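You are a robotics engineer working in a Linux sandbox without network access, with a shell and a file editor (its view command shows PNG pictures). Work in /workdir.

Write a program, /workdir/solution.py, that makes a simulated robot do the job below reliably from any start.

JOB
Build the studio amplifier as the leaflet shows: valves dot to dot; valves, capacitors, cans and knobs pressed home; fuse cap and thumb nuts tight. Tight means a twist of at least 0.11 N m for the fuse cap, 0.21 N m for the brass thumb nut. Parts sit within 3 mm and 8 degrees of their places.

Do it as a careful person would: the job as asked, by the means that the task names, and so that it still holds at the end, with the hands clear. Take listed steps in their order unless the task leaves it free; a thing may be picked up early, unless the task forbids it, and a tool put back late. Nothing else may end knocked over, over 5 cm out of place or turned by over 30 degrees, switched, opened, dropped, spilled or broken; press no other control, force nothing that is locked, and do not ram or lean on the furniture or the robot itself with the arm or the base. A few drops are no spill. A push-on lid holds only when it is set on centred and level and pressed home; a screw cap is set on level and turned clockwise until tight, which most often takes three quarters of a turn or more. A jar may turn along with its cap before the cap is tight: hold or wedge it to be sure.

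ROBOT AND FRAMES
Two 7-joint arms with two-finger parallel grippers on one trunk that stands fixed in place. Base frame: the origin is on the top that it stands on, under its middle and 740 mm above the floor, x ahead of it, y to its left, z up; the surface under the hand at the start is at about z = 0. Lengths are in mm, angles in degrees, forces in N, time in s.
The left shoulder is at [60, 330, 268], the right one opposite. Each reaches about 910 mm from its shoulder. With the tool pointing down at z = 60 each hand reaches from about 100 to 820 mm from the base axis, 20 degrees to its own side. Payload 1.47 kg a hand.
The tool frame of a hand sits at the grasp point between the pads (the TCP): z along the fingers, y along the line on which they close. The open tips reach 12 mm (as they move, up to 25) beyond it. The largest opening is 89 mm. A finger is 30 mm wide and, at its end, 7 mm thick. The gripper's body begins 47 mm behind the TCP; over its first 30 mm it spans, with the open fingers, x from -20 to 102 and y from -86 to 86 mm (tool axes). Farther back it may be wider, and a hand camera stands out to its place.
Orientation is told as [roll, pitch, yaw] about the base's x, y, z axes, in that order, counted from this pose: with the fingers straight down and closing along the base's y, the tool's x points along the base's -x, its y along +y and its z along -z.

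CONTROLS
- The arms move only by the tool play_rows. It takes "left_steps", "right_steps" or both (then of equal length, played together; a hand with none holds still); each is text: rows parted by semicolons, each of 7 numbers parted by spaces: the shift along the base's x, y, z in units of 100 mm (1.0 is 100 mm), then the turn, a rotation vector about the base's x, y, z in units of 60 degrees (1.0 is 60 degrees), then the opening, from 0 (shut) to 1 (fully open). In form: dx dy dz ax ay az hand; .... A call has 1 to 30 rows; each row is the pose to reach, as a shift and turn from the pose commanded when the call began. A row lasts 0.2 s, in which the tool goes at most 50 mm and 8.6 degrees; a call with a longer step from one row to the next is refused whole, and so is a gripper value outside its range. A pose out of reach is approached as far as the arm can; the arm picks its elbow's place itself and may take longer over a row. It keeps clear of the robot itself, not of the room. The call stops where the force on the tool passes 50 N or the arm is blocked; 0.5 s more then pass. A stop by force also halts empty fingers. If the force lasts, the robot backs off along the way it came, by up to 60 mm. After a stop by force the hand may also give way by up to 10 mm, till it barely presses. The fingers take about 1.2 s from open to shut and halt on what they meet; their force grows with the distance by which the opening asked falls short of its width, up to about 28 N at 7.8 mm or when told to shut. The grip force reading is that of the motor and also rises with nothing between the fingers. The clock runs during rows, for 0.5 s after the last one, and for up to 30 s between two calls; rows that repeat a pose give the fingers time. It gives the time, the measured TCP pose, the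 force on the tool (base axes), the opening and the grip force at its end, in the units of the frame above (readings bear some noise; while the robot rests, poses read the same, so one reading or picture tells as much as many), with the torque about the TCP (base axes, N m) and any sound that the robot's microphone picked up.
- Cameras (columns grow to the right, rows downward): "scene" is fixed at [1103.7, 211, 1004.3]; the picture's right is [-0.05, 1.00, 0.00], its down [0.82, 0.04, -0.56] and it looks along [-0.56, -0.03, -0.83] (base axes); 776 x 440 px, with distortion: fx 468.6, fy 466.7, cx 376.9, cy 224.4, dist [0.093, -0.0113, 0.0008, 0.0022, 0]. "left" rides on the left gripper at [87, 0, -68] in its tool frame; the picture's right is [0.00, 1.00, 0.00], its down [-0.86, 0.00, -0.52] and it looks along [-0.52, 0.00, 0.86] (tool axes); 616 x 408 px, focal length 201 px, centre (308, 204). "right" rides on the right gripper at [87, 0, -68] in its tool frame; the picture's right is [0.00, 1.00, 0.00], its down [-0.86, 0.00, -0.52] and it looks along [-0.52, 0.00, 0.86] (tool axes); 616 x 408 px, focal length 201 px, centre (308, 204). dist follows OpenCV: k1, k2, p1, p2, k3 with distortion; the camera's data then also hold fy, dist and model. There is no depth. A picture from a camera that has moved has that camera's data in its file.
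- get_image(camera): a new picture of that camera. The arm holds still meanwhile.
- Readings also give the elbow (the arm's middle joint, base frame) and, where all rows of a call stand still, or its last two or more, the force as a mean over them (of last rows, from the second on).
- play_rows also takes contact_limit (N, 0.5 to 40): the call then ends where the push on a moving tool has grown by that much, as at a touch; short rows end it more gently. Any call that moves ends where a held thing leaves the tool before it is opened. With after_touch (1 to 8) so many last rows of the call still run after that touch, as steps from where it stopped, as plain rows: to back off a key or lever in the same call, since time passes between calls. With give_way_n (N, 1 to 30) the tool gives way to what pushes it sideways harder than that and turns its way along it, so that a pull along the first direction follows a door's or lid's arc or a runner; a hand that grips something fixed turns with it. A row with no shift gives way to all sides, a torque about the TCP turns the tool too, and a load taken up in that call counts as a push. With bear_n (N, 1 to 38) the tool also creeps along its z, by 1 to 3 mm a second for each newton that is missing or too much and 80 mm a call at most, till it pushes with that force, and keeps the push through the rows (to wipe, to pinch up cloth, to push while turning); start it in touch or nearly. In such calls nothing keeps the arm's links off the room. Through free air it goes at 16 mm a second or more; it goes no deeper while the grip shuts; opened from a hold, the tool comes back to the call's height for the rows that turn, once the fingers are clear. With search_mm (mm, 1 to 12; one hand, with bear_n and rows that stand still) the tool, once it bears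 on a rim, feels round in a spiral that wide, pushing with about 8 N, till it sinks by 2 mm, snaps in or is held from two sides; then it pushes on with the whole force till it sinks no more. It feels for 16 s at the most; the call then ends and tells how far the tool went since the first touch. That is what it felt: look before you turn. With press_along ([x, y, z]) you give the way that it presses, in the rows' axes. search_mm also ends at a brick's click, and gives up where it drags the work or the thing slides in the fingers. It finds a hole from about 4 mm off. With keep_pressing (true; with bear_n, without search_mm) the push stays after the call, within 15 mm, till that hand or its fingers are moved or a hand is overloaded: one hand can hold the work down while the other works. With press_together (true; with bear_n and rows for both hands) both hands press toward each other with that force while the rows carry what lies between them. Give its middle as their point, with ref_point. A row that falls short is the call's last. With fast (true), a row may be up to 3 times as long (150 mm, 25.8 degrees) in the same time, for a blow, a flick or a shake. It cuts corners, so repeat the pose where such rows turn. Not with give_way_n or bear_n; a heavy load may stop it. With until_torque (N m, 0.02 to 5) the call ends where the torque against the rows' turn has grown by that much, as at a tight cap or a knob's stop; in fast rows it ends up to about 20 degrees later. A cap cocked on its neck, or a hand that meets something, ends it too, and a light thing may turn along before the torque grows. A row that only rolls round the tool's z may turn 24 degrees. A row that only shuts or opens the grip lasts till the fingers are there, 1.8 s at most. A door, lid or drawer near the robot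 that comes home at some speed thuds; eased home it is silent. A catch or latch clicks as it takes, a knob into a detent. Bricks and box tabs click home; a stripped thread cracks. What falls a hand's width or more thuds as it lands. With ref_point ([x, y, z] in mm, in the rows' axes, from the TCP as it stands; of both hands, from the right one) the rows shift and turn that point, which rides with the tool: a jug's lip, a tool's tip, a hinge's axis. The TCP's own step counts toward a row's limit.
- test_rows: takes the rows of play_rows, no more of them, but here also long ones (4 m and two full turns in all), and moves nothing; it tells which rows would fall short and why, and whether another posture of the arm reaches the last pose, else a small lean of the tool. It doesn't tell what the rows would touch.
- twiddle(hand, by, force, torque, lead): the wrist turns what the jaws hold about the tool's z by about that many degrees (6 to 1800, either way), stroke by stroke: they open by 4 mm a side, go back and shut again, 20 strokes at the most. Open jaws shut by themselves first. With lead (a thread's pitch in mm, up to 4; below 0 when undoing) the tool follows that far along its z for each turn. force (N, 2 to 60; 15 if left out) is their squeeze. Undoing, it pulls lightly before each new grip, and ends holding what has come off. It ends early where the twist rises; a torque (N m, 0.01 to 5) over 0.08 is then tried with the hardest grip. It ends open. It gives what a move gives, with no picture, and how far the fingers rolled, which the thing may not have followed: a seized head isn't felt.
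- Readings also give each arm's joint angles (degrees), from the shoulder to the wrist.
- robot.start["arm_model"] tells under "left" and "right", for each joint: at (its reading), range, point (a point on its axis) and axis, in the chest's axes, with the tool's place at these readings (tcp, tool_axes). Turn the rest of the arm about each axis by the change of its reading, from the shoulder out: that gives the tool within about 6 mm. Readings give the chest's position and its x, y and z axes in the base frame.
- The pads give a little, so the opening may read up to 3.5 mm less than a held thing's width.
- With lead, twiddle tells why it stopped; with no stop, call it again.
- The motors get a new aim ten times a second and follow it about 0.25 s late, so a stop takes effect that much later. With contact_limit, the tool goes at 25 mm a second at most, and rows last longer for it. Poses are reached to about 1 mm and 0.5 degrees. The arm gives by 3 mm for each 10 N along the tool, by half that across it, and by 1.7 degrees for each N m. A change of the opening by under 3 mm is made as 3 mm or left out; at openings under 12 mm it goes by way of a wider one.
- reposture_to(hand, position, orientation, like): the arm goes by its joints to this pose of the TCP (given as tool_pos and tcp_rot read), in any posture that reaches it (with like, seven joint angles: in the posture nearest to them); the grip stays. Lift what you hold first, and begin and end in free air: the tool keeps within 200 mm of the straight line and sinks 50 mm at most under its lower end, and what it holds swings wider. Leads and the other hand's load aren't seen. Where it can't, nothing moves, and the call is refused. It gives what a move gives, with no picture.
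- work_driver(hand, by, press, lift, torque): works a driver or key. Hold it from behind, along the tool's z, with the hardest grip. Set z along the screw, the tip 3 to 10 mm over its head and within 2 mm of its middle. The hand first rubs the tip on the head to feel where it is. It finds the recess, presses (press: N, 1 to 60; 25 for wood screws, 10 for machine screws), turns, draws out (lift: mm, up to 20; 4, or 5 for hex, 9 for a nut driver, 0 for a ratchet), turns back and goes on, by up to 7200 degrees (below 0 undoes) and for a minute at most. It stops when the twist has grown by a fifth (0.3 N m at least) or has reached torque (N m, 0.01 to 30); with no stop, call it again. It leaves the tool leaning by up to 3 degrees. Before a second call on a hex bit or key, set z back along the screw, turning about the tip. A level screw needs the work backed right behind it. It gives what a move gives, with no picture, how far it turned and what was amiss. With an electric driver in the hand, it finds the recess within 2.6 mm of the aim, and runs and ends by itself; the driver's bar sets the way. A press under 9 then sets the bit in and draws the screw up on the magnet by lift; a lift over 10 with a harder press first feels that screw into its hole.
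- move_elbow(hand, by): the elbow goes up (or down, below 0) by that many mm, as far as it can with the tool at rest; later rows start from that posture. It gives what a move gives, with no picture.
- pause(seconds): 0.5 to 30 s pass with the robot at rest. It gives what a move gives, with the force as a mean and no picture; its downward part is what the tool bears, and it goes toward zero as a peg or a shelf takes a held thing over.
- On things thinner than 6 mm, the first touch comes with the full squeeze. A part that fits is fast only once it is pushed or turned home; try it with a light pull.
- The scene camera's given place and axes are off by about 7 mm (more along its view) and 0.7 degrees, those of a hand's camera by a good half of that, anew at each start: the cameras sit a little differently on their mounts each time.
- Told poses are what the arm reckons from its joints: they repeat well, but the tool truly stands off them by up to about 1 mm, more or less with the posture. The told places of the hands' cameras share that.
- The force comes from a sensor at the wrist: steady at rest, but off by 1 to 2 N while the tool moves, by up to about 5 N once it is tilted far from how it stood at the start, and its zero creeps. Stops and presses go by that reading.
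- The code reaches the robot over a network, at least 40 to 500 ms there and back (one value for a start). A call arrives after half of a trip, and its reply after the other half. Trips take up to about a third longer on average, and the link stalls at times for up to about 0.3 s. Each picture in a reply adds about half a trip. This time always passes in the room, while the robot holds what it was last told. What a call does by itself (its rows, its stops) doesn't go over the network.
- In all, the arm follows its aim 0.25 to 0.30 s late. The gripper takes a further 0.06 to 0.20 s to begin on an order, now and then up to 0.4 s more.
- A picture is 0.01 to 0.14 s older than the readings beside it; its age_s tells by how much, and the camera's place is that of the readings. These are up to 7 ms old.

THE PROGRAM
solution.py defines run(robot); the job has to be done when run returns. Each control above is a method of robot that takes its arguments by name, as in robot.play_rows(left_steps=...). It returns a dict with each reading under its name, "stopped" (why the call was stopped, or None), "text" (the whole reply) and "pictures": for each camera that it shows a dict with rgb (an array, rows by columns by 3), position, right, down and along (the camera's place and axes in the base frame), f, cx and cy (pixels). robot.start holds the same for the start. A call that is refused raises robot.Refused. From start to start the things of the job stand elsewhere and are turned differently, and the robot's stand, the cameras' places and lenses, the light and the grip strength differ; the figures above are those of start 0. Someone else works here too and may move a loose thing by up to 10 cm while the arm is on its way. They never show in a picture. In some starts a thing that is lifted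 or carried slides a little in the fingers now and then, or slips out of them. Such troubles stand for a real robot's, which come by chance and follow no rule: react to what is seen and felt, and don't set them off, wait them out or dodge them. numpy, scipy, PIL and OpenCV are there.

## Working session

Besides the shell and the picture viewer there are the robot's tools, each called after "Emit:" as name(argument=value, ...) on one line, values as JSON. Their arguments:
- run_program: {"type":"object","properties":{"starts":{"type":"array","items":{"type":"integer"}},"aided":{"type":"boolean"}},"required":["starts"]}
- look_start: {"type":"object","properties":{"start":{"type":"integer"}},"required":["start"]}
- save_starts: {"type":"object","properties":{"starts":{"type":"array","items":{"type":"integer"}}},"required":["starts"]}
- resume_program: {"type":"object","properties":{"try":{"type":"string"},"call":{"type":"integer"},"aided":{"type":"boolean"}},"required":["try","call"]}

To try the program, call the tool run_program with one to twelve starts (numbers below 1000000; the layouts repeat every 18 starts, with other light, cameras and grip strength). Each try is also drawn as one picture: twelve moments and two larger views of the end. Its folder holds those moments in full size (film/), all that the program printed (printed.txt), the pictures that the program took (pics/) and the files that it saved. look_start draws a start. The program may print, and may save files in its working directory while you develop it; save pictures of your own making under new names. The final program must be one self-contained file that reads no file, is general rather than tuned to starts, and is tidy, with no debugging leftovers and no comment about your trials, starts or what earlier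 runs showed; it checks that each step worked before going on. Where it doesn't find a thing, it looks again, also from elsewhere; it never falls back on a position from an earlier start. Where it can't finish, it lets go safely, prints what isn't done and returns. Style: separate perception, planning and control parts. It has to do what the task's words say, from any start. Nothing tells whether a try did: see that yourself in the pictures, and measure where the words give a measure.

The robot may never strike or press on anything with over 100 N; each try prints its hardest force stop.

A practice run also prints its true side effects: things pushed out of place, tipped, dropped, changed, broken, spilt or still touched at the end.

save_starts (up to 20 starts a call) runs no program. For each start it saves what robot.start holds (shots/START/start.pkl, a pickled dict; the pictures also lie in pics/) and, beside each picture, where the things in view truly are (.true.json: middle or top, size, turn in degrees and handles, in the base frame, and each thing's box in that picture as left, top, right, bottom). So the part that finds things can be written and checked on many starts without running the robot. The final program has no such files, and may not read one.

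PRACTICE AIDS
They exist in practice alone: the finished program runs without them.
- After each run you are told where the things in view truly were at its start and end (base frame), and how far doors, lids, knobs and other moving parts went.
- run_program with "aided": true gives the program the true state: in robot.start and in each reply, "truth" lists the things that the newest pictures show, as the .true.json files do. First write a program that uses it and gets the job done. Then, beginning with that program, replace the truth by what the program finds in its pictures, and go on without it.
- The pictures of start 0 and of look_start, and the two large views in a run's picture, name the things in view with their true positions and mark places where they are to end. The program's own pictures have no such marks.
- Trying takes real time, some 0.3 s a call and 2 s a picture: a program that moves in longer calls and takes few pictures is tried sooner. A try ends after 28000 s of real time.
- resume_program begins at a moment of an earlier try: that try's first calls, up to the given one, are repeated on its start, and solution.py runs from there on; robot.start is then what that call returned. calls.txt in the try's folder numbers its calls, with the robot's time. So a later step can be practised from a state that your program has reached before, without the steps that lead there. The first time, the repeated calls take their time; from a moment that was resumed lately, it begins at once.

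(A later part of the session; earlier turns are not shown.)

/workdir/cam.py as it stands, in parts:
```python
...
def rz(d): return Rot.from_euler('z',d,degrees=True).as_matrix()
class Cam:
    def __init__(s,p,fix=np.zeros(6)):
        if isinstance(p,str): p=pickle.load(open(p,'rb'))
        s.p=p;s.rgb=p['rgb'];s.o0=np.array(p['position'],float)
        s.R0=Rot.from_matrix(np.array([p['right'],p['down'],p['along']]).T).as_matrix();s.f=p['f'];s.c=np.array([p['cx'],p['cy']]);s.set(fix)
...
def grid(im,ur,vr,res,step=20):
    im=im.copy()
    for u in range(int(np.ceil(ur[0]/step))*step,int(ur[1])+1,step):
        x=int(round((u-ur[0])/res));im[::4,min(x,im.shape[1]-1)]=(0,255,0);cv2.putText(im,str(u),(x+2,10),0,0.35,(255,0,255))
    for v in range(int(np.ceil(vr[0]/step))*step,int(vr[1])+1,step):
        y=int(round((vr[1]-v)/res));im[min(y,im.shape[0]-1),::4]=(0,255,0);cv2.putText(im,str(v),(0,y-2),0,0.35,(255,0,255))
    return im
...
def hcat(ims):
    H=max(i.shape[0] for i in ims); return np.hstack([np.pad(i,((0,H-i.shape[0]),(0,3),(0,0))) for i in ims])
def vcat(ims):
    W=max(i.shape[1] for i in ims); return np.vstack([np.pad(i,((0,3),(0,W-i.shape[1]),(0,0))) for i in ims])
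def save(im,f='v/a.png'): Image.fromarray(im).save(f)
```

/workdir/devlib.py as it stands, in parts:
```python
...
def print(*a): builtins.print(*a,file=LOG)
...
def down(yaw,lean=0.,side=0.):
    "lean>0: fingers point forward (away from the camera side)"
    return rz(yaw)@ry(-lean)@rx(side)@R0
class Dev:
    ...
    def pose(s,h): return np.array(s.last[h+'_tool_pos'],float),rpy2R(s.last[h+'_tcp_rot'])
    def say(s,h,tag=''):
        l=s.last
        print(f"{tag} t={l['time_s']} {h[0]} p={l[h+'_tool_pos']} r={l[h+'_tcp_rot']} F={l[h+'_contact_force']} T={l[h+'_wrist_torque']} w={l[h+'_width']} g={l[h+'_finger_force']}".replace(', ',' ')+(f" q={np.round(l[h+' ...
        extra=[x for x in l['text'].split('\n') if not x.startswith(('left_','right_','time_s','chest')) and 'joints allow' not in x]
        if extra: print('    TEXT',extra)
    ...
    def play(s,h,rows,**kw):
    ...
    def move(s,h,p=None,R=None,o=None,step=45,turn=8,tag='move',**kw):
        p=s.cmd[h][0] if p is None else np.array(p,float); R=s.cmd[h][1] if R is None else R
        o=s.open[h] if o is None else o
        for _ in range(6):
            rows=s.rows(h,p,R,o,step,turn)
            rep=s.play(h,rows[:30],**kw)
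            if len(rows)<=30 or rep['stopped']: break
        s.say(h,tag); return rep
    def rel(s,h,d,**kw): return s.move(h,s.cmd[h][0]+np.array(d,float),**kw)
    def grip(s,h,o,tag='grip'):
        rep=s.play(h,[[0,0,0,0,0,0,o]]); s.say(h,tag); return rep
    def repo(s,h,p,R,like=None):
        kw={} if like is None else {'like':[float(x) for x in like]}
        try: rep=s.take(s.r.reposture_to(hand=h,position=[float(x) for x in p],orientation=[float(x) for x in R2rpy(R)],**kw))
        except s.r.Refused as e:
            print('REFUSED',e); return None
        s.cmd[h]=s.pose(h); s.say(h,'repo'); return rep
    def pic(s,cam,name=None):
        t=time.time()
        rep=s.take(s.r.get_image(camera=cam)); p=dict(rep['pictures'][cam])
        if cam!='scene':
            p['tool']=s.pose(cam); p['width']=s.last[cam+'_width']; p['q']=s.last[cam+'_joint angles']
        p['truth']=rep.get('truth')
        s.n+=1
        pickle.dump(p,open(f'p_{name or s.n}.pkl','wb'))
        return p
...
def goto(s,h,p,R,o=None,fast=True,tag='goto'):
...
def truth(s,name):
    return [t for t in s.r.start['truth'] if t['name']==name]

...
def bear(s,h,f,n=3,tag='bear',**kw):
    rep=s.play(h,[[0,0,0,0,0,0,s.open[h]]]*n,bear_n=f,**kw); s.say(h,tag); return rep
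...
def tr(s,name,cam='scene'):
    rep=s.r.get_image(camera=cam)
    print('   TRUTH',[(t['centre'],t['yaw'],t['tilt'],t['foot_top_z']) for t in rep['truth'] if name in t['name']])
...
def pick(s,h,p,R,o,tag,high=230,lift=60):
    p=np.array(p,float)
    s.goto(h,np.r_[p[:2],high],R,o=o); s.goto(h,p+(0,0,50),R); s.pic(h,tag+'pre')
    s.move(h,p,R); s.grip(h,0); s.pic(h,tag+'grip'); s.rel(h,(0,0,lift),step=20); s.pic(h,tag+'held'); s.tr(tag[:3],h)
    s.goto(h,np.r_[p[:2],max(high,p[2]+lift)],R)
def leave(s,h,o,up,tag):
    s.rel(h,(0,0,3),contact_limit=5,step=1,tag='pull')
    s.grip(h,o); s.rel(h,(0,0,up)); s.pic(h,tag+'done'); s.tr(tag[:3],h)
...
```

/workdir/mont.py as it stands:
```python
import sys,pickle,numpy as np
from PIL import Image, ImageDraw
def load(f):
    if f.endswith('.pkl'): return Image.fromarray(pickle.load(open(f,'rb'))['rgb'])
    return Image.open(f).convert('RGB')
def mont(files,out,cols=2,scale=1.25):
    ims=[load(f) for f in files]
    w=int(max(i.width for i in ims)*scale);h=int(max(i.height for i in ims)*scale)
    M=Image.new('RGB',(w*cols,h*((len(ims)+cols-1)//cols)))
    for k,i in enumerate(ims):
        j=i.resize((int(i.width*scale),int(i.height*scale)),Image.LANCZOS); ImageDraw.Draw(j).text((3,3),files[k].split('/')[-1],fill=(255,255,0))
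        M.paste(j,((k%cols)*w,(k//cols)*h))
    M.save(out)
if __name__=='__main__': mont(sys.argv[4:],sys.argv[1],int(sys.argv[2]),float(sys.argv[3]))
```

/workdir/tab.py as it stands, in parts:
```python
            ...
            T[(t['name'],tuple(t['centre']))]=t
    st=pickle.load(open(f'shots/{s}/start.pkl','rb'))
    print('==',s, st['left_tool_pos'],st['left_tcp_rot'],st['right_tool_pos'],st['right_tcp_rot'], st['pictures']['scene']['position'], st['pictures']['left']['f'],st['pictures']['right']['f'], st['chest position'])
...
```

View /workdir/v/a.png

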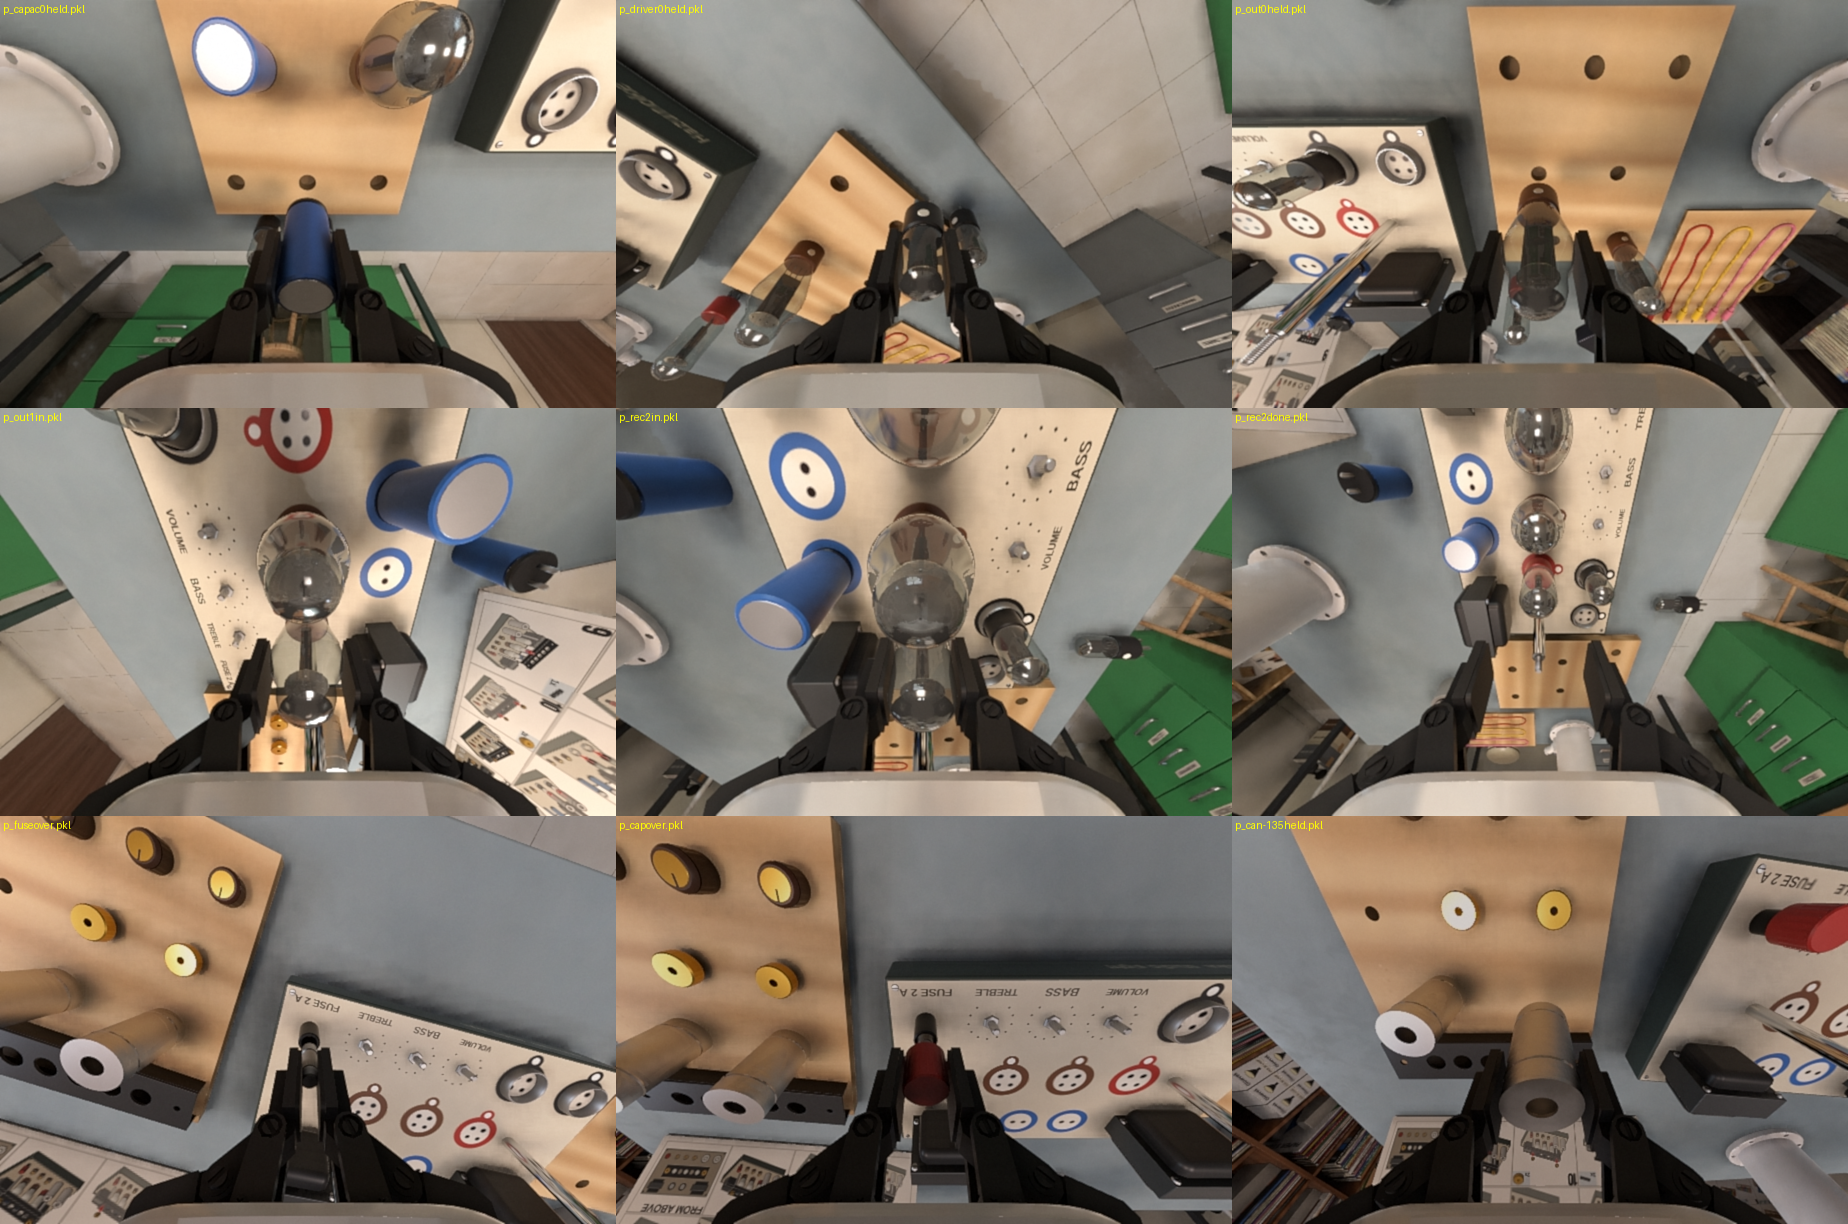

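```bash
cd /workdir; awk '/t=168.1/,/t=190/' runs/006_start2/log.txt | cut -c1-200 | head -12; awk '/t=206.1/,/t=300/' runs/006_start2/log.txt | grep TRUTH | cut -c1-200; grep -A3 't=104.5' runs/006_start2/log.txt | cut -c1-200| tail -2;  python3 -c "
from mont import *
a=load('runs/006_start2/film/09_162s.png');b=load('runs/006_start2/film/10_196s.png');c=load('runs/006_start0/film/07_206s.png');d=load('runs/005_start0/film/04_32s.png')
print(a.size)
M=Image.new('RGB',(1500,1000))
M.paste(a.crop((150,0,450,200)).resize((750,500),Image.LANCZOS),(0,0));M.paste(b.crop((50,100,350,300)).resize((750,500),Image.LANCZOS),(750,0));M.paste(c.crop((240,110,540,310)).resize((750,500),Image.LANCZOS),(0,500));M.paste(d.crop((200,80,500,280)).resize((750,500),Image.LANCZOS),(750,500));M.save('v/a.png')"
```

```text
touch t=168.1 r p=[443.7 183.6 144.3] r=[0.2 -0.1 45.0] F=[0.0 0.3 -0.3] T=[0.01 -0.02 0.0] w=44.9 g=28.0
    TEXT ["stopped in row 6 (right hand): the force on the tool changed by as much as was asked; the commanded pose now lies on the row's line, as far along as the tool got"]
   TRUTH [([400.0, 138.0, 95.0], 45.0, 1, [36.0, 154.0]), ([444.0, 182.0, 106.0], 45.0, 1, [47.0, 165.0])]
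bear t=185.5 r p=[443.4 179.0 138.4] r=[1.4 0.8 42.3] F=[1.1 3.6 5.9] T=[0.19 0.0 0.6] w=44.9 g=27.1
    TEXT ['the right tool went since the first touch: [-0.9, -4.3, -4.4]']
   TRUTH [([400.0, 138.0, 95.0], 45.0, 1, [36.0, 154.0]), ([443.0, 179.0, 101.0], 44.0, 2, [41.0, 160.0])]
pull t=187.0 r p=[442.9 178.8 138.4] r=[1.3 1.0 42.3] F=[1.6 3.6 2.0] T=[0.2 -0.08 0.6] w=44.9 g=27.7
grip t=188.7 r p=[442.9 178.7 138.3] r=[1.2 1.0 42.2] F=[-0.4 0.1 -0.4] T=[-0.02 -0.06 -0.01] w=58.1 g=0.0
move t=189.9 r p=[443.0 176.4 235.5] r=[1.2 1.1 40.7] F=[0.0 -0.3 -0.2] T=[0.04 -0.01 -0.01] w=58.1 g=0.1
   TRUTH [([400.0, 138.0, 95.0], 45.0, 1, [36.0, 154.0]), ([443.0, 179.0, 101.0], 45.0, 2, [41.0, 160.0])]
goto t=191.5 r p=[443.3 175.9 330.9] r=[1.1 1.1 40.7] F=[-0.1 -0.1 -0.3] T=[0.01 -0.03 -0.01] w=58.1 g=0.0 q=[-107  -59   92   34   71  115  175]
goto t=193.6 r p=[129.8 76.3 320.2] r=[-0.4 0.3 146.2] F=[-0.5 0.4 -0.6] T=[-0.06 -0.07 -0.01] w=67.2 g=0.1 q=[-14 -54  60 112  45  98  74]
   TRUTH [([356.0, 94.0, 102.0], 45.0, 0, [48.0, 155.0])]
   TRUTH [([357.0, 95.0, 94.0], 45.0, 2, [40.0, 148.0])]
   TRUTH [([357.0, 95.0, 95.0], 45.0, 2, [41.0, 150.0])]
   TRUTH [([351.0, -5.0, 90.0], 57.0, 1, [50.0, 130.0]), ([399.0, 41.0, 76.0], 45.0, 1, [36.0, 117.0])]
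bear t=121.9 r p=[352.6 -4.7 122.4] r=[-0.4 0.0 146.4] F=[-0.4 1.3 5.7] T=[0.05 -0.06 0.02] w=26.4 g=26.9
(640, 400)
```

View /workdir/v/a.png

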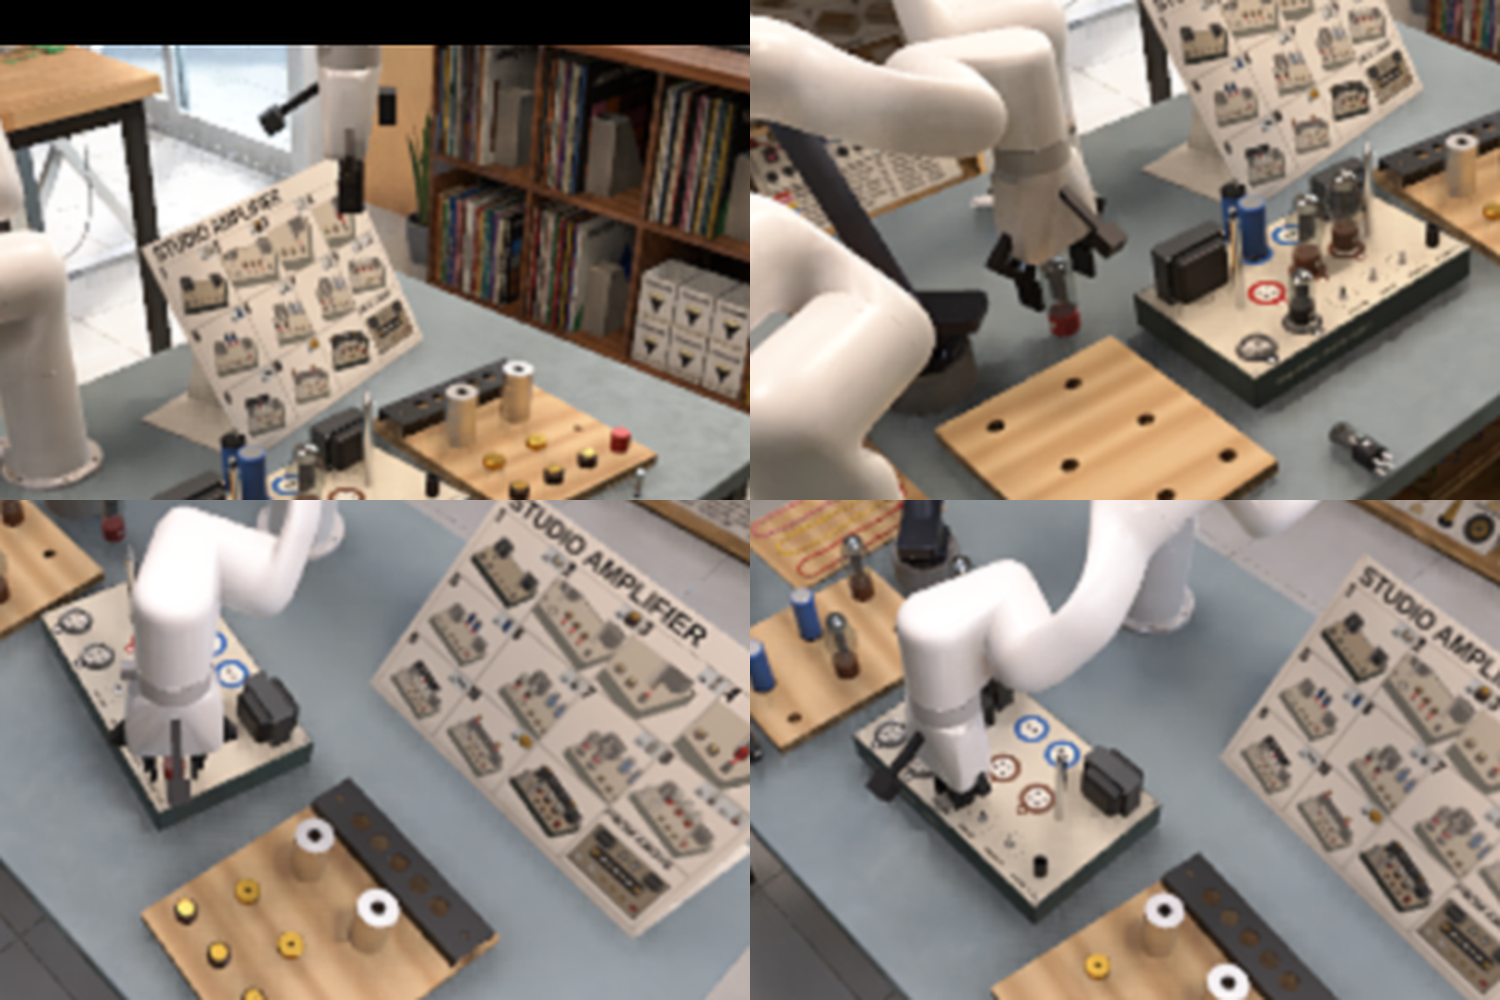

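```bash
cd /workdir; ls runs/006_start4/*.pkl | tr '\n' ' ' | sed 's/runs.006_start4.//g'; python3 mont.py v/a.png 3 1.0 runs/006_start4/p_{can0,can1,can2,dri5,dri9,dri10,rec12,rec13,rec15}.pkl
```

```text
p_can0.pkl p_can1.pkl p_can2.pkl p_can3.pkl p_dri10.pkl p_dri11.pkl p_dri4.pkl p_dri5.pkl p_dri6.pkl p_dri7.pkl p_dri8.pkl p_dri9.pkl p_rec12.pkl p_rec13.pkl p_rec14.pkl p_rec15.pkl 
```

View /workdir/v/a.png

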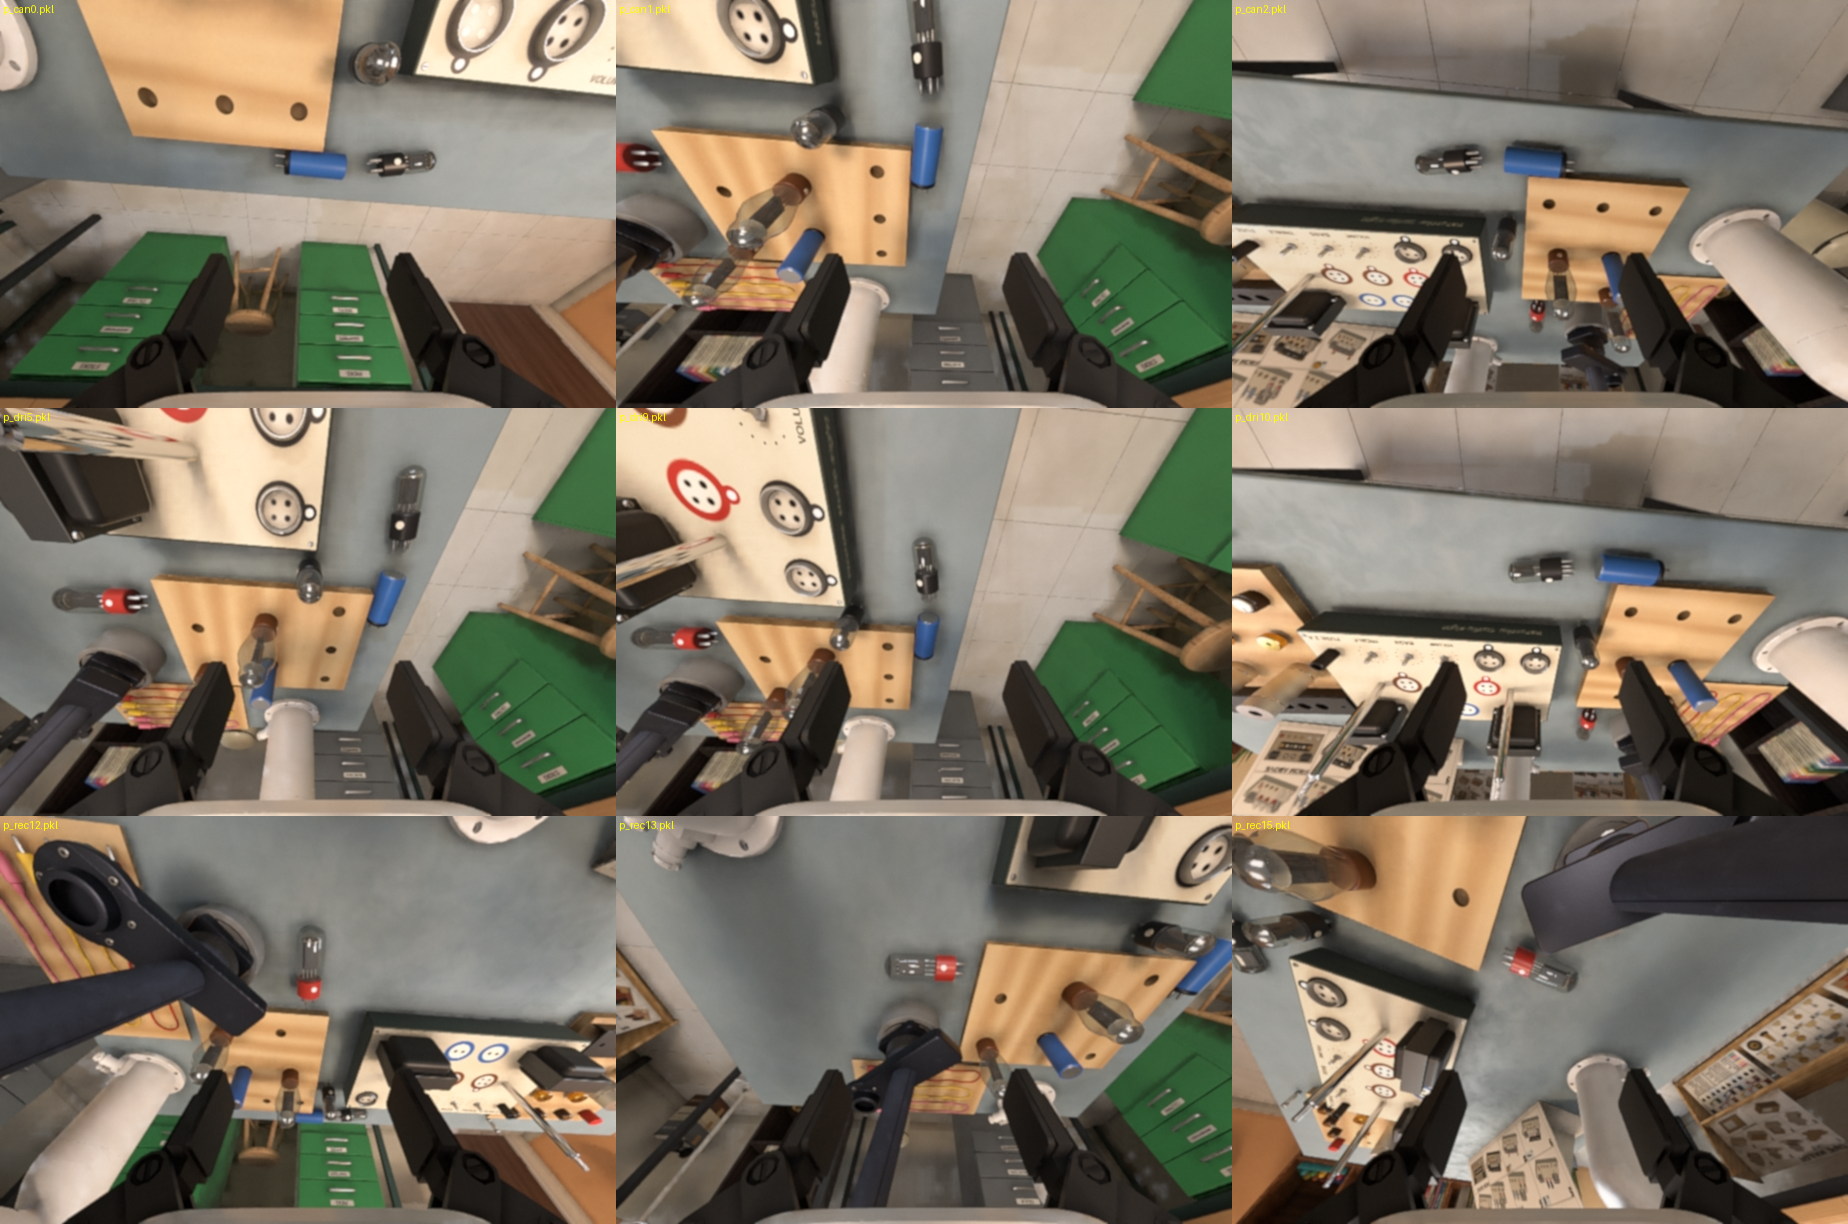

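```bash
cd /workdir; cat > plan18.py <<'E'
from cam import *
ims=[]
for s in range(18):
    p=pickle.load(open(f'shots/{s}/start.pkl','rb'))['pictures']['scene']
    K=np.array([[p['f'],0,p['cx']-.5],[0,p.get('fy',p['f']),p['cy']-.5],[0,0,1.]]);R=np.array([p['right'],p['down'],p['along']])
    u,v=np.meshgrid(np.arange(-600,720,3.),np.arange(440,-340,-3.))
    X=np.stack([u,v,0*u],-1)@rz(45).T+np.array([400,138,0])
    x=((X-p['position'])@R.T).reshape(-1,3)
    uv=cv2.projectPoints(x,np.zeros(3),np.zeros(3),K,np.array(p.get('dist',np.zeros(5)),float))[0].reshape(*u.shape,2).astype(np.float32)
    im=cv2.remap(p['rgb'],uv[...,0],uv[...,1],cv2.INTER_LINEAR)
    im=grid(im,(-600,720),(-340,440),3,200);cv2.putText(im,str(s),(200,250),0,.7,(255,255,0),2);ims.append(im)
save(vcat([hcat(ims[i:i+4]) for i in range(0,18,4)]))
E
python3 plan18.py
```

```text
(no output)
```

View /workdir/v/a.png

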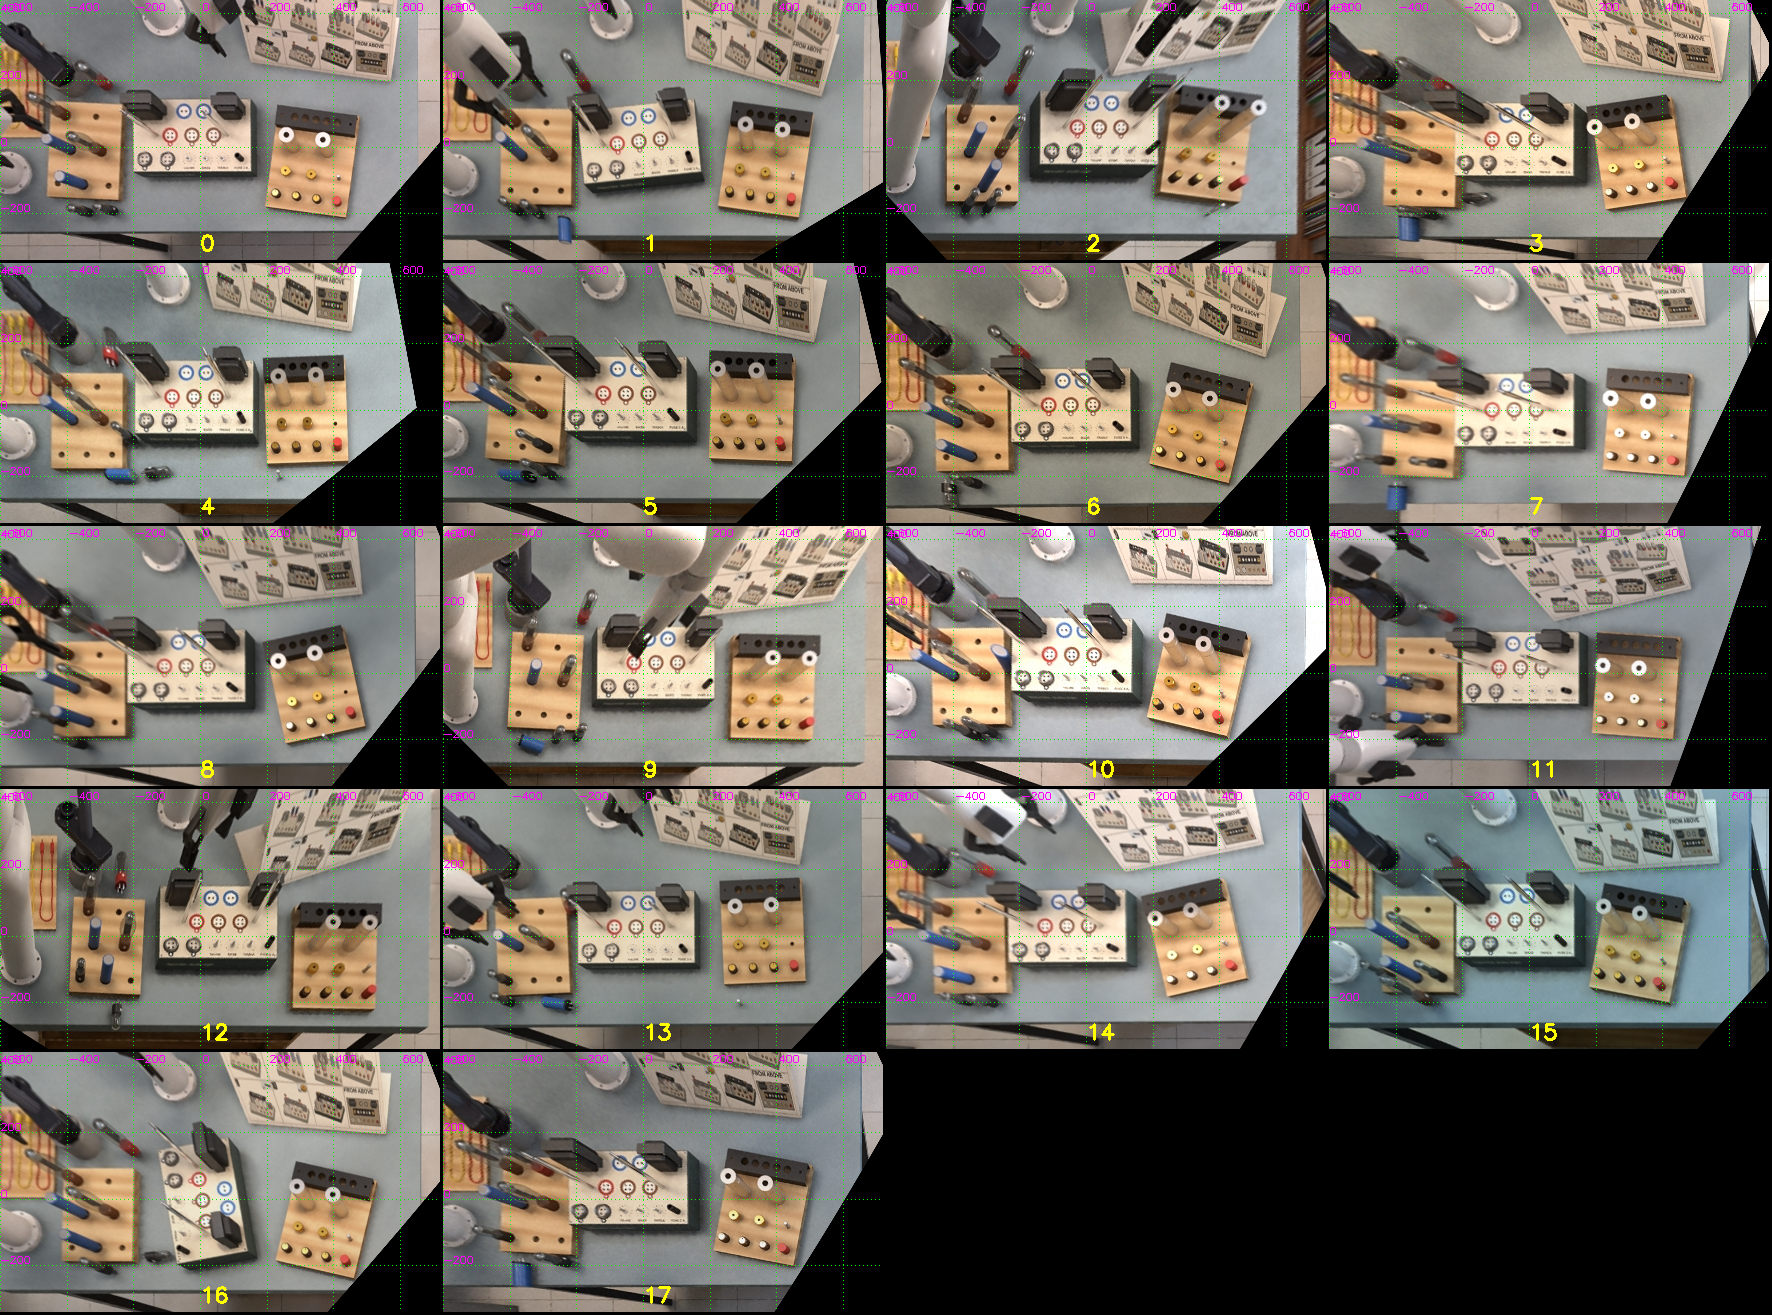

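```bash
cd /workdir; cat >> devlib.py <<'E'
def station(s,h):
    sg=1 if h=='left' else -1
    z=np.array([0,-sg,0.]);x=np.array([0,0,1.]);R=np.array([x,np.cross(z,x),z]).T
    s.repo(h,(430,sg*230,300),R); s.st=R
def show(s,h,tag,zs,R=None,far=False):
    "h holds; other camera at z=387"
    o='left' if h=='right' else 'right'; sg=1 if o=='left' else -1
    R=s.cmd[h][1] if R is None else R
    s.goto(h,np.r_[s.cmd[h][0][:2],330],s.cmd[h][1]); s.goto(h,(430,-sg*20,387+zs[0]),R)
    if far: s.pic(o,tag+'far')
    s.move(o,(430,sg*20,300),s.st)
    for k,z in enumerate(zs):
        s.move(h,(430,-sg*20,387+z),R); p=s.pic(o,f'{tag}side{k}'); p['other']=s.pose(h); pickle.dump(p,open(f'p_{tag}side{k}.pkl','wb'))
    s.move(o,(430,sg*230,300),s.st)
Dev.station=station;Dev.show=show
def sync(s,h): s.cmd[h]=s.pose(h)
def fit2(s,h,p,R,drop,tag,f=26):
    s.goto(h,p,R); s.move(h,p,R,tag='settle'); s.pic(h,tag+'over')
    s.move(h,np.array(p)-(0,0,drop),contact_limit=3,step=3,tag='touch'); s.tr(tag[:3],h)
    for k in range(3):
        r=s.bear(h,f,8,give_way_n=1.5); 
        if 'snap' in r['text']:break
    s.tr(tag[:3],h)
    s.bear(h,1,4,give_way_n=1.5,tag='ease')
Dev.fit2=fit2
def screw(s,h,y0,sweep,n,lead,o,tq,tag,**kw):
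    for k in range(n):
        m=int(np.ceil(sweep/20)); rows=[[0,0,-lead*sweep/360*(i+1)/m/100,0,0,-sweep*(i+1)/m/60,0] for i in range(m)]
        r=s.play(h,rows,until_torque=tq,**kw); s.say(h,'turn')
        if r['stopped']: break
        s.grip(h,o,tag='goto'); s.goto(h,s.pose(h)[0],down(y0)); s.grip(h,0)
    s.tr(tag,h);s.tr('amp',h)
Dev.screw=screw
E
cat > exp.py <<'E'
def run(robot):
    d=Dev(robot)
    x=robot.start['left_tool_pos'][0]
    if abs(x-488.5)<1: left(d)
    elif abs(x-413.5)<1: right(d)
    else: cap(d)
def left(d):
    cy=45.02;o=np.array([398.8,138.6,0]);off=np.array([-1.0,0.6,0])
    def C(u,v,z): return o+rz(cy)@np.array([u,v,z])
    h='left';ty=37
    d.goto('right',(400,-250,330),down(-90)); d.station('right')
    f=np.array(truth(d,'fluted knob')[0]['centre'])+off
    d.pick(h,np.r_[f[:2],47],down(ty+90),0.55,'knob'); d.show(h,'knob',(20,55),down(90),True)
    d.fit2(h,C(-8,-68,100),down(cy+90),30,'knob'); d.leave(h,0.45,60,'knob')
    t=truth(d,'shield can')[0];f=np.array(t['centre'])+off
    d.pick(h,np.r_[f[:2],90],down(ty+90),0.75,'can'); d.show(h,'can',(35,95),down(90))
    d.goto(h,C(-70,-68,230),down(cy+90))
    d.fit2(h,C(-70,-68,70+59+10),down(cy+90),30,'can'); d.leave(h,0.6,70,'can')
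    d.goto(h,C(60,-120,230),down(cy+90))
    g=truth(d,'valve guard')[0];f=np.array(g['centre'])+off
    d.pick(h,np.r_[f[:2],47],down(ty+180),0.9,'guard',high=260)
    d.goto(h,(430,100,400),down(90)); d.pic('right','guardfar'); d.goto(h,(430,100,400),down(180)); d.pic('right','guardfar2')
    d.goto(h,C(0,0,260),down(cy+180))
    d.goto(h,C(0,0,47-41+183+10),down(cy+180)); d.pic(h,'guardover'); d.move(h,C(0,0,150),contact_limit=3,step=3,tag='touch');d.tr('gua',h); d.bear(h,6,5,give_way_n=1.5);d.tr('gua',h)
    d.grip(h,0.9); d.rel(h,(0,0,60)); d.pic(h,'guarddone'); d.tr('gua',h)
    f=np.array([652,255,0])+off
    d.pick(h,np.r_[f[:2],48],down(ty+90),0.6,'nut',high=260); d.show(h,'nut',(20,55),down(90))
    y0=cy+270
    d.goto(h,C(102,0,240),down(y0)); d.move(h,C(102,0,220)); d.pic(h,'nutover'); d.move(h,C(102,0,180),contact_limit=3,step=3,tag='touch'); d.tr('nut',h)
    d.bear(h,5,5,give_way_n=1.5); d.bear(h,1,4,give_way_n=1.5); d.tr('nut',h)
    d.screw(h,y0,170,10,2,0.48,0.3,'nut')
    d.grip(h,0.5); d.rel(h,(0,0,50)); d.pic(h,'nutdone'); d.tr('nut',h)
def cap(d):
    cy=45.02;o=np.array([399.0,136.7,0]);off=np.array([-1.0,-1.3,0])
    def C(u,v,z): return o+rz(cy)@np.array([u,v,z])
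    h='left';ty=41
    d.goto('right',(400,-250,330),down(-90)); d.station('right')
    f=np.array(truth(d,'cartridge fuse')[0]['centre'])+off
    d.pick(h,np.r_[f[:2],53],down(ty+90),0.4,'fuse',high=200); d.show(h,'fuse',(25,),down(90))
    d.goto(h,C(140,-68,230),down(cy+90));d.goto(h,C(140,-68,135),down(cy+90)); d.move(h,C(140,-68,90),contact_limit=3,step=3,tag='touch'); d.grip(h,0.3); d.rel(h,(0,0,60)); d.tr('fuse',h)
    f=np.array(truth(d,'fuse cap')[0]['centre'])+off
    R=down(180,-15); z=R[:,2]
    d.pick(h,np.r_[f[:2],37]-z*14,R,0.55,'fuse cap',high=150)
    st=np.array([600,230,0.])
    d.goto(h,np.r_[st[:2],100]-z*14,R); d.move(h,np.r_[st[:2],45]-z*14,R);d.move(h,np.r_[st[:2],30]-z*14,R,contact_limit=2,step=3); d.grip(h,0.55); d.rel(h,(0,0,60)); d.tr('cap',h)
    d.goto(h,np.r_[st[:2],110],down(180)); d.move(h,np.r_[st[:2],50]); d.grip(h,0); d.grip(h,0.55); d.goto(h,np.r_[st[:2],50],down(90)); d.grip(h,0)
    d.rel(h,(0,0,100)); d.show(h,'cap',(15,60),down(90))
    y0=cy+90+75
    d.goto(h,C(140,-68,230),down(y0)); d.goto(h,C(140,-68,125),down(y0));d.move(h,C(140,-68,90),contact_limit=3,step=3,tag='touch'); d.tr('cap',h)
    d.bear(h,5,5,give_way_n=1.5); d.bear(h,1,4,give_way_n=1.5); d.tr('cap',h)
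    d.screw(h,y0,140,3,2,0.4,0.2,'cap')
    d.screw(h,y0,140,2,0,0.4,0.2,'cap',bear_n=3)
    d.screw(h,y0,140,6,2,0.4,0.2,'cap',give_way_n=2)
    d.grip(h,0.5); d.rel(h,(0,0,50)); d.pic(h,'capdone'); d.tr('cap',h)
    d.goto(h,C(0,-160,120),down(cy+0),o=0); d.goto(h,C(0,-125,50),down(cy))
    for k in range(4): d.move(h,C(0,-113+2*k,50),step=1,tag='push')
    d.tr('amp',h); d.move(h,C(0,-140,50)); d.rel(h,(0,0,100))
def right(d):
    cy=45.0;o=np.array([400.0,138.7,0]);off=np.array([0,0.5,0])
    def C(u,v,z): return o+rz(cy)@np.array([u,v,z])
    h='right'
    d.goto('left',(450,450,330),down(0)); d.station('left')
    for i,(t,u) in enumerate(zip(truth(d,'can capacitor'),(-22,34))):
        f=np.array(t['centre'])+off
        d.pick(h,np.r_[f[:2],82],down(t['yaw']-90),0.6,f'capac{i}',high=280)
        if i==0: d.show(h,'capac',(40,75,110),down(-90),True)
        d.goto(h,C(u,68,280),down(cy-90))
        d.fit2(h,C(u,68,82-7+50+8),down(cy-90+(0,7)[i]),30,f'capac{i}'); d.leave(h,0.47,100,f'capac{i}')
        d.goto(h,C(u,68,280),down(cy-90))
    for i,(t,u) in enumerate(zip(truth(d,'driver valve')[::-1],(-70,-135))):
        f=np.array(t['centre'])+off
        d.pick(h,np.r_[f[:2],72],down(t['yaw']+90),0.5,f'driver{i}',high=230)
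        if i==0: d.show(h,'driver',(35,60,105),down(-90))
        d.goto(h,C(u,-68,230),down(cy+90))
        d.fit2(h,C(u,-68,72+59+8),down(cy+90+(0,6)[i]),40,f'driver{i}'); d.leave(h,0.5,80,f'driver{i}')
    for i,(t,u,a) in enumerate(zip(truth(d,'output valve')+truth(d,'rectifier valve'),(0,62,-62),(90,40,140))):
        f=np.array(t['centre'])+off; z0,z1=t['foot_top_z']
        d.goto(h,np.r_[d.cmd[h][0][:2],330],d.cmd[h][1])
        d.pick(h,np.r_[f[:2],z1-20],down(t['yaw']+a),0.75,f'{t["name"][:3]}{i}',high=320)
        if i!=1: d.show(h,t['name'][:3],(35,80,120),down(-90))
        d.goto(h,C(u,0,320),down(cy+a))
        d.fit2(h,C(u,0,z1-20-z0+50+8),down(cy+a),30,f'{t["name"][:3]}{i}'); d.leave(h,0.65,100,f'{t["name"][:3]}{i}')
E
cat devlib.py exp.py > solution.py
```

```text
(no output)
```

Emit:
run_program(starts=[0,2,11], aided=true)

```text
start 0: the program ran to its end; ended at 208 s after 176 calls; force stops 0; side effects: none; picture: runs/007_start0/film.png
truly, at the start (base frame, mm): amplifier chassis middle [400.0, 138.0, 92.0], turned 45.0 degrees; cartridge fuse middle [774.0, 350.0, 24.0], turned 37.0 degrees; valve guard middle [615.0, 420.0, 31.0], turned 37.0 degrees; can capacitor middle [251.0, -193.0, 50.0], turned 42.0 degrees; can capacitor middle [155.0, -146.0, 50.0], turned 42.0 degrees; driver valve middle [318.0, -242.0, 40.0], turned -63.0 degrees; driver valve middle [366.0, -188.0, 40.0], turned 150.0 degrees; rectifier valve middle [92.0, 63.0, 54.0], turned 133.0 degrees; output valve middle [222.0, -85.0, 65.0], turned 42.0 degrees; output valve middle [73.0, -85.0, 65.0], turned 42.0 degrees; fluted knob middle [677.0, 189.0, 29.0], turned 37.0 degrees; fluted knob middle [725.0, 225.0, 29.0], turned 37.0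 degrees; fluted knob middle [772.0, 261.0, 29.0], turned 37.0 degrees; shield can middle [613.0, 323.0, 57.0], turned 37.0 degrees; shield can middle [693.0, 383.0, 57.0], turned 37.0 degrees; fuse cap middle [820.0, 298.0, 33.0], turned 37.0 degrees
truly, at the end (base frame, mm): amplifier chassis middle [400.0, 138.0, 92.0], turned 45.0 degrees; cartridge fuse middle [774.0, 350.0, 24.0], turned 37.0 degrees; valve guard middle [399.0, 138.0, 161.0], turned 45.0 degrees; can capacitor middle [251.0, -193.0, 50.0], turned 42.0 degrees; can capacitor middle [155.0, -146.0, 50.0], turned 42.0 degrees; driver valve middle [318.0, -242.0, 40.0], turned -63.0 degrees; driver valve middle [366.0, -188.0, 40.0], turned 150.0 degrees; rectifier valve middle [92.0, 63.0, 54.0], turned 133.0 degrees; output valve middle [222.0, -85.0, 65.0], turned 42.0 degrees; output valve middle [73.0, -85.0, 65.0], turned 42.0 degrees; fluted knob middle [442.0, 84.0, 62.0], turned 45.0 degrees; fluted knob middle [725.0, 225.0, 29.0], turned 37.0 degrees; fluted knob middle [772.0, 261.0, 29.0], turned 37.0 degrees; shield can middle [398.0, 40.0, 87.0], turned 45.0 degrees; shield can middle [693.0, 383.0, 57.0], turned 37.0 degrees; fuse cap middle [820.0, 298.0, 33.0], turned 37.0 degrees
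solution.py:159: UserWarning: Gimbal lock detected. Setting third angle to zero since it is not possible to uniquely determine all angles.
  s.repo(h,(430,sg*230,300),R); s.st=R

start 2: the program ran to its end; ended at 245 s after 227 calls; force stops 2, the hardest at 69 N; side effects: none; picture: runs/007_start2/film.png
truly, at the start (base frame, mm): amplifier chassis middle [400.0, 138.0, 92.0], turned 45.0 degrees; cartridge fuse middle [809.0, 255.0, 19.0], turned 51.0 degrees; valve guard middle [591.0, 456.0, 31.0], turned 38.0 degrees; can capacitor middle [279.0, -187.0, 50.0], turned 45.0 degrees; can capacitor middle [180.0, -145.0, 50.0], turned 45.0 degrees; driver valve middle [287.0, -261.0, 40.0], turned 143.0 degrees; driver valve middle [332.0, -217.0, 40.0], turned 90.0 degrees; rectifier valve middle [130.0, 77.0, 54.0], turned -34.0 degrees; output valve middle [244.0, -81.0, 65.0], turned 45.0 degrees; output valve middle [95.0, -88.0, 65.0], turned 45.0 degrees; fluted knob middle [656.0, 226.0, 29.0], turned 38.0 degrees; fluted knob middle [703.0, 263.0, 29.0], turned 38.0 degrees; fluted knob middle [750.0, 300.0, 29.0], turned 38.0 degrees; shield can middle [590.0, 359.0, 57.0], turned 38.0 degrees; shield can middle [669.0, 420.0, 57.0], turned 38.0 degrees; fuse cap middle [798.0, 336.0, 33.0], turned 38.0 degrees
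truly, at the end (base frame, mm): amplifier chassis middle [400.0, 138.0, 92.0], turned 45.0 degrees; cartridge fuse middle [809.0, 255.0, 19.0], turned 51.0 degrees; valve guard middle [591.0, 456.0, 31.0], turned 38.0 degrees; can capacitor middle [337.0, 102.0, 66.0], turned -157.0 degrees; can capacitor middle [180.0, -145.0, 50.0], turned 45.0 degrees; driver valve middle [352.0, -6.0, 88.0], turned 45.0 degrees; driver valve middle [398.0, 40.0, 76.0], turned 45.0 degrees; rectifier valve middle [425.0, 101.0, 68.0], turned 98.0 degrees; output valve middle [399.0, 137.0, 95.0], turned 45.0 degrees; output valve middle [443.0, 181.0, 99.0], turned 45.0 degrees; fluted knob middle [656.0, 226.0, 29.0], turned 38.0 degrees; fluted knob middle [703.0, 263.0, 29.0], turned 38.0 degrees; fluted knob middle [750.0, 300.0, 29.0], turned 38.0 degrees; shield can middle [590.0, 359.0, 57.0], turned 38.0 degrees; shield can middle [669.0, 420.0, 57.0], turned 38.0 degrees; fuse cap middle [798.0, 336.0, 33.0], turned 38.0 degrees
solution.py:159: UserWarning: Gimbal lock detected. Setting third angle to zero since it is not possible to uniquely determine all angles.
  s.repo(h,(430,sg*230,300),R); s.st=R

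start 11: the program ran to its end; ended at 164 s after 110 calls; force stops 0; side effects: none; picture: runs/007_start11/film.png
truly, at the start (base frame, mm): amplifier chassis middle [400.0, 138.0, 92.0], turned 45.0 degrees; cartridge fuse middle [746.0, 358.0, 24.0], turned 41.0 degrees; valve guard middle [582.0, 417.0, 31.0], turned 41.0 degrees; can capacitor middle [279.0, -187.0, 50.0], turned 45.0 degrees; can capacitor middle [180.0, -145.0, 50.0], turned 45.0 degrees; driver valve middle [226.0, -240.0, 46.0], turned 45.0 degrees; driver valve middle [332.0, -134.0, 46.0], turned 45.0 degrees; rectifier valve middle [123.0, 81.0, 54.0], turned -143.0 degrees; output valve middle [244.0, -81.0, 65.0], turned 45.0 degrees; output valve middle [358.0, -202.0, 59.0], turned -146.0 degrees; fluted knob middle [659.0, 190.0, 29.0], turned 41.0 degrees; fluted knob middle [705.0, 230.0, 29.0], turned 41.0 degrees; fluted knob middle [750.0, 269.0, 29.0], turned 41.0 degrees; shield can middle [587.0, 320.0, 57.0], turned 41.0 degrees; shield can middle [663.0, 385.0, 57.0], turned 41.0 degrees; fuse cap middle [795.0, 308.0, 33.0], turned 41.0 degrees
truly, at the end (base frame, mm): amplifier chassis middle [392.0, 145.0, 92.0], turned 45.0 degrees; valve guard middle [582.0, 417.0, 31.0], turned 41.0 degrees; can capacitor middle [279.0, -187.0, 50.0], turned 45.0 degrees; can capacitor middle [180.0, -145.0, 50.0], turned 45.0 degrees; driver valve middle [226.0, -240.0, 46.0], turned 45.0 degrees; driver valve middle [332.0, -134.0, 46.0], turned 45.0 degrees; rectifier valve middle [123.0, 81.0, 54.0], turned -143.0 degrees; output valve middle [244.0, -81.0, 65.0], turned 45.0 degrees; output valve middle [358.0, -202.0, 59.0], turned -146.0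 degrees; fluted knob middle [659.0, 190.0, 29.0], turned 41.0 degrees; fluted knob middle [705.0, 230.0, 29.0], turned 41.0 degrees; fluted knob middle [750.0, 269.0, 29.0], turned 41.0 degrees; shield can middle [587.0, 320.0, 57.0], turned 41.0 degrees; shield can middle [663.0, 385.0, 57.0], turned 41.0 degrees; fuse cap middle [539.0, 195.0, 81.0], turned 173.0 degrees; brass thumb nut middle [647.0, 251.0, 28.0], turned 56.0 degrees
solution.py:159: UserWarning: Gimbal lock detected. Setting third angle to zero since it is not possible to uniquely determine all angles.
  s.repo(h,(430,sg*230,300),R); s.st=R
```

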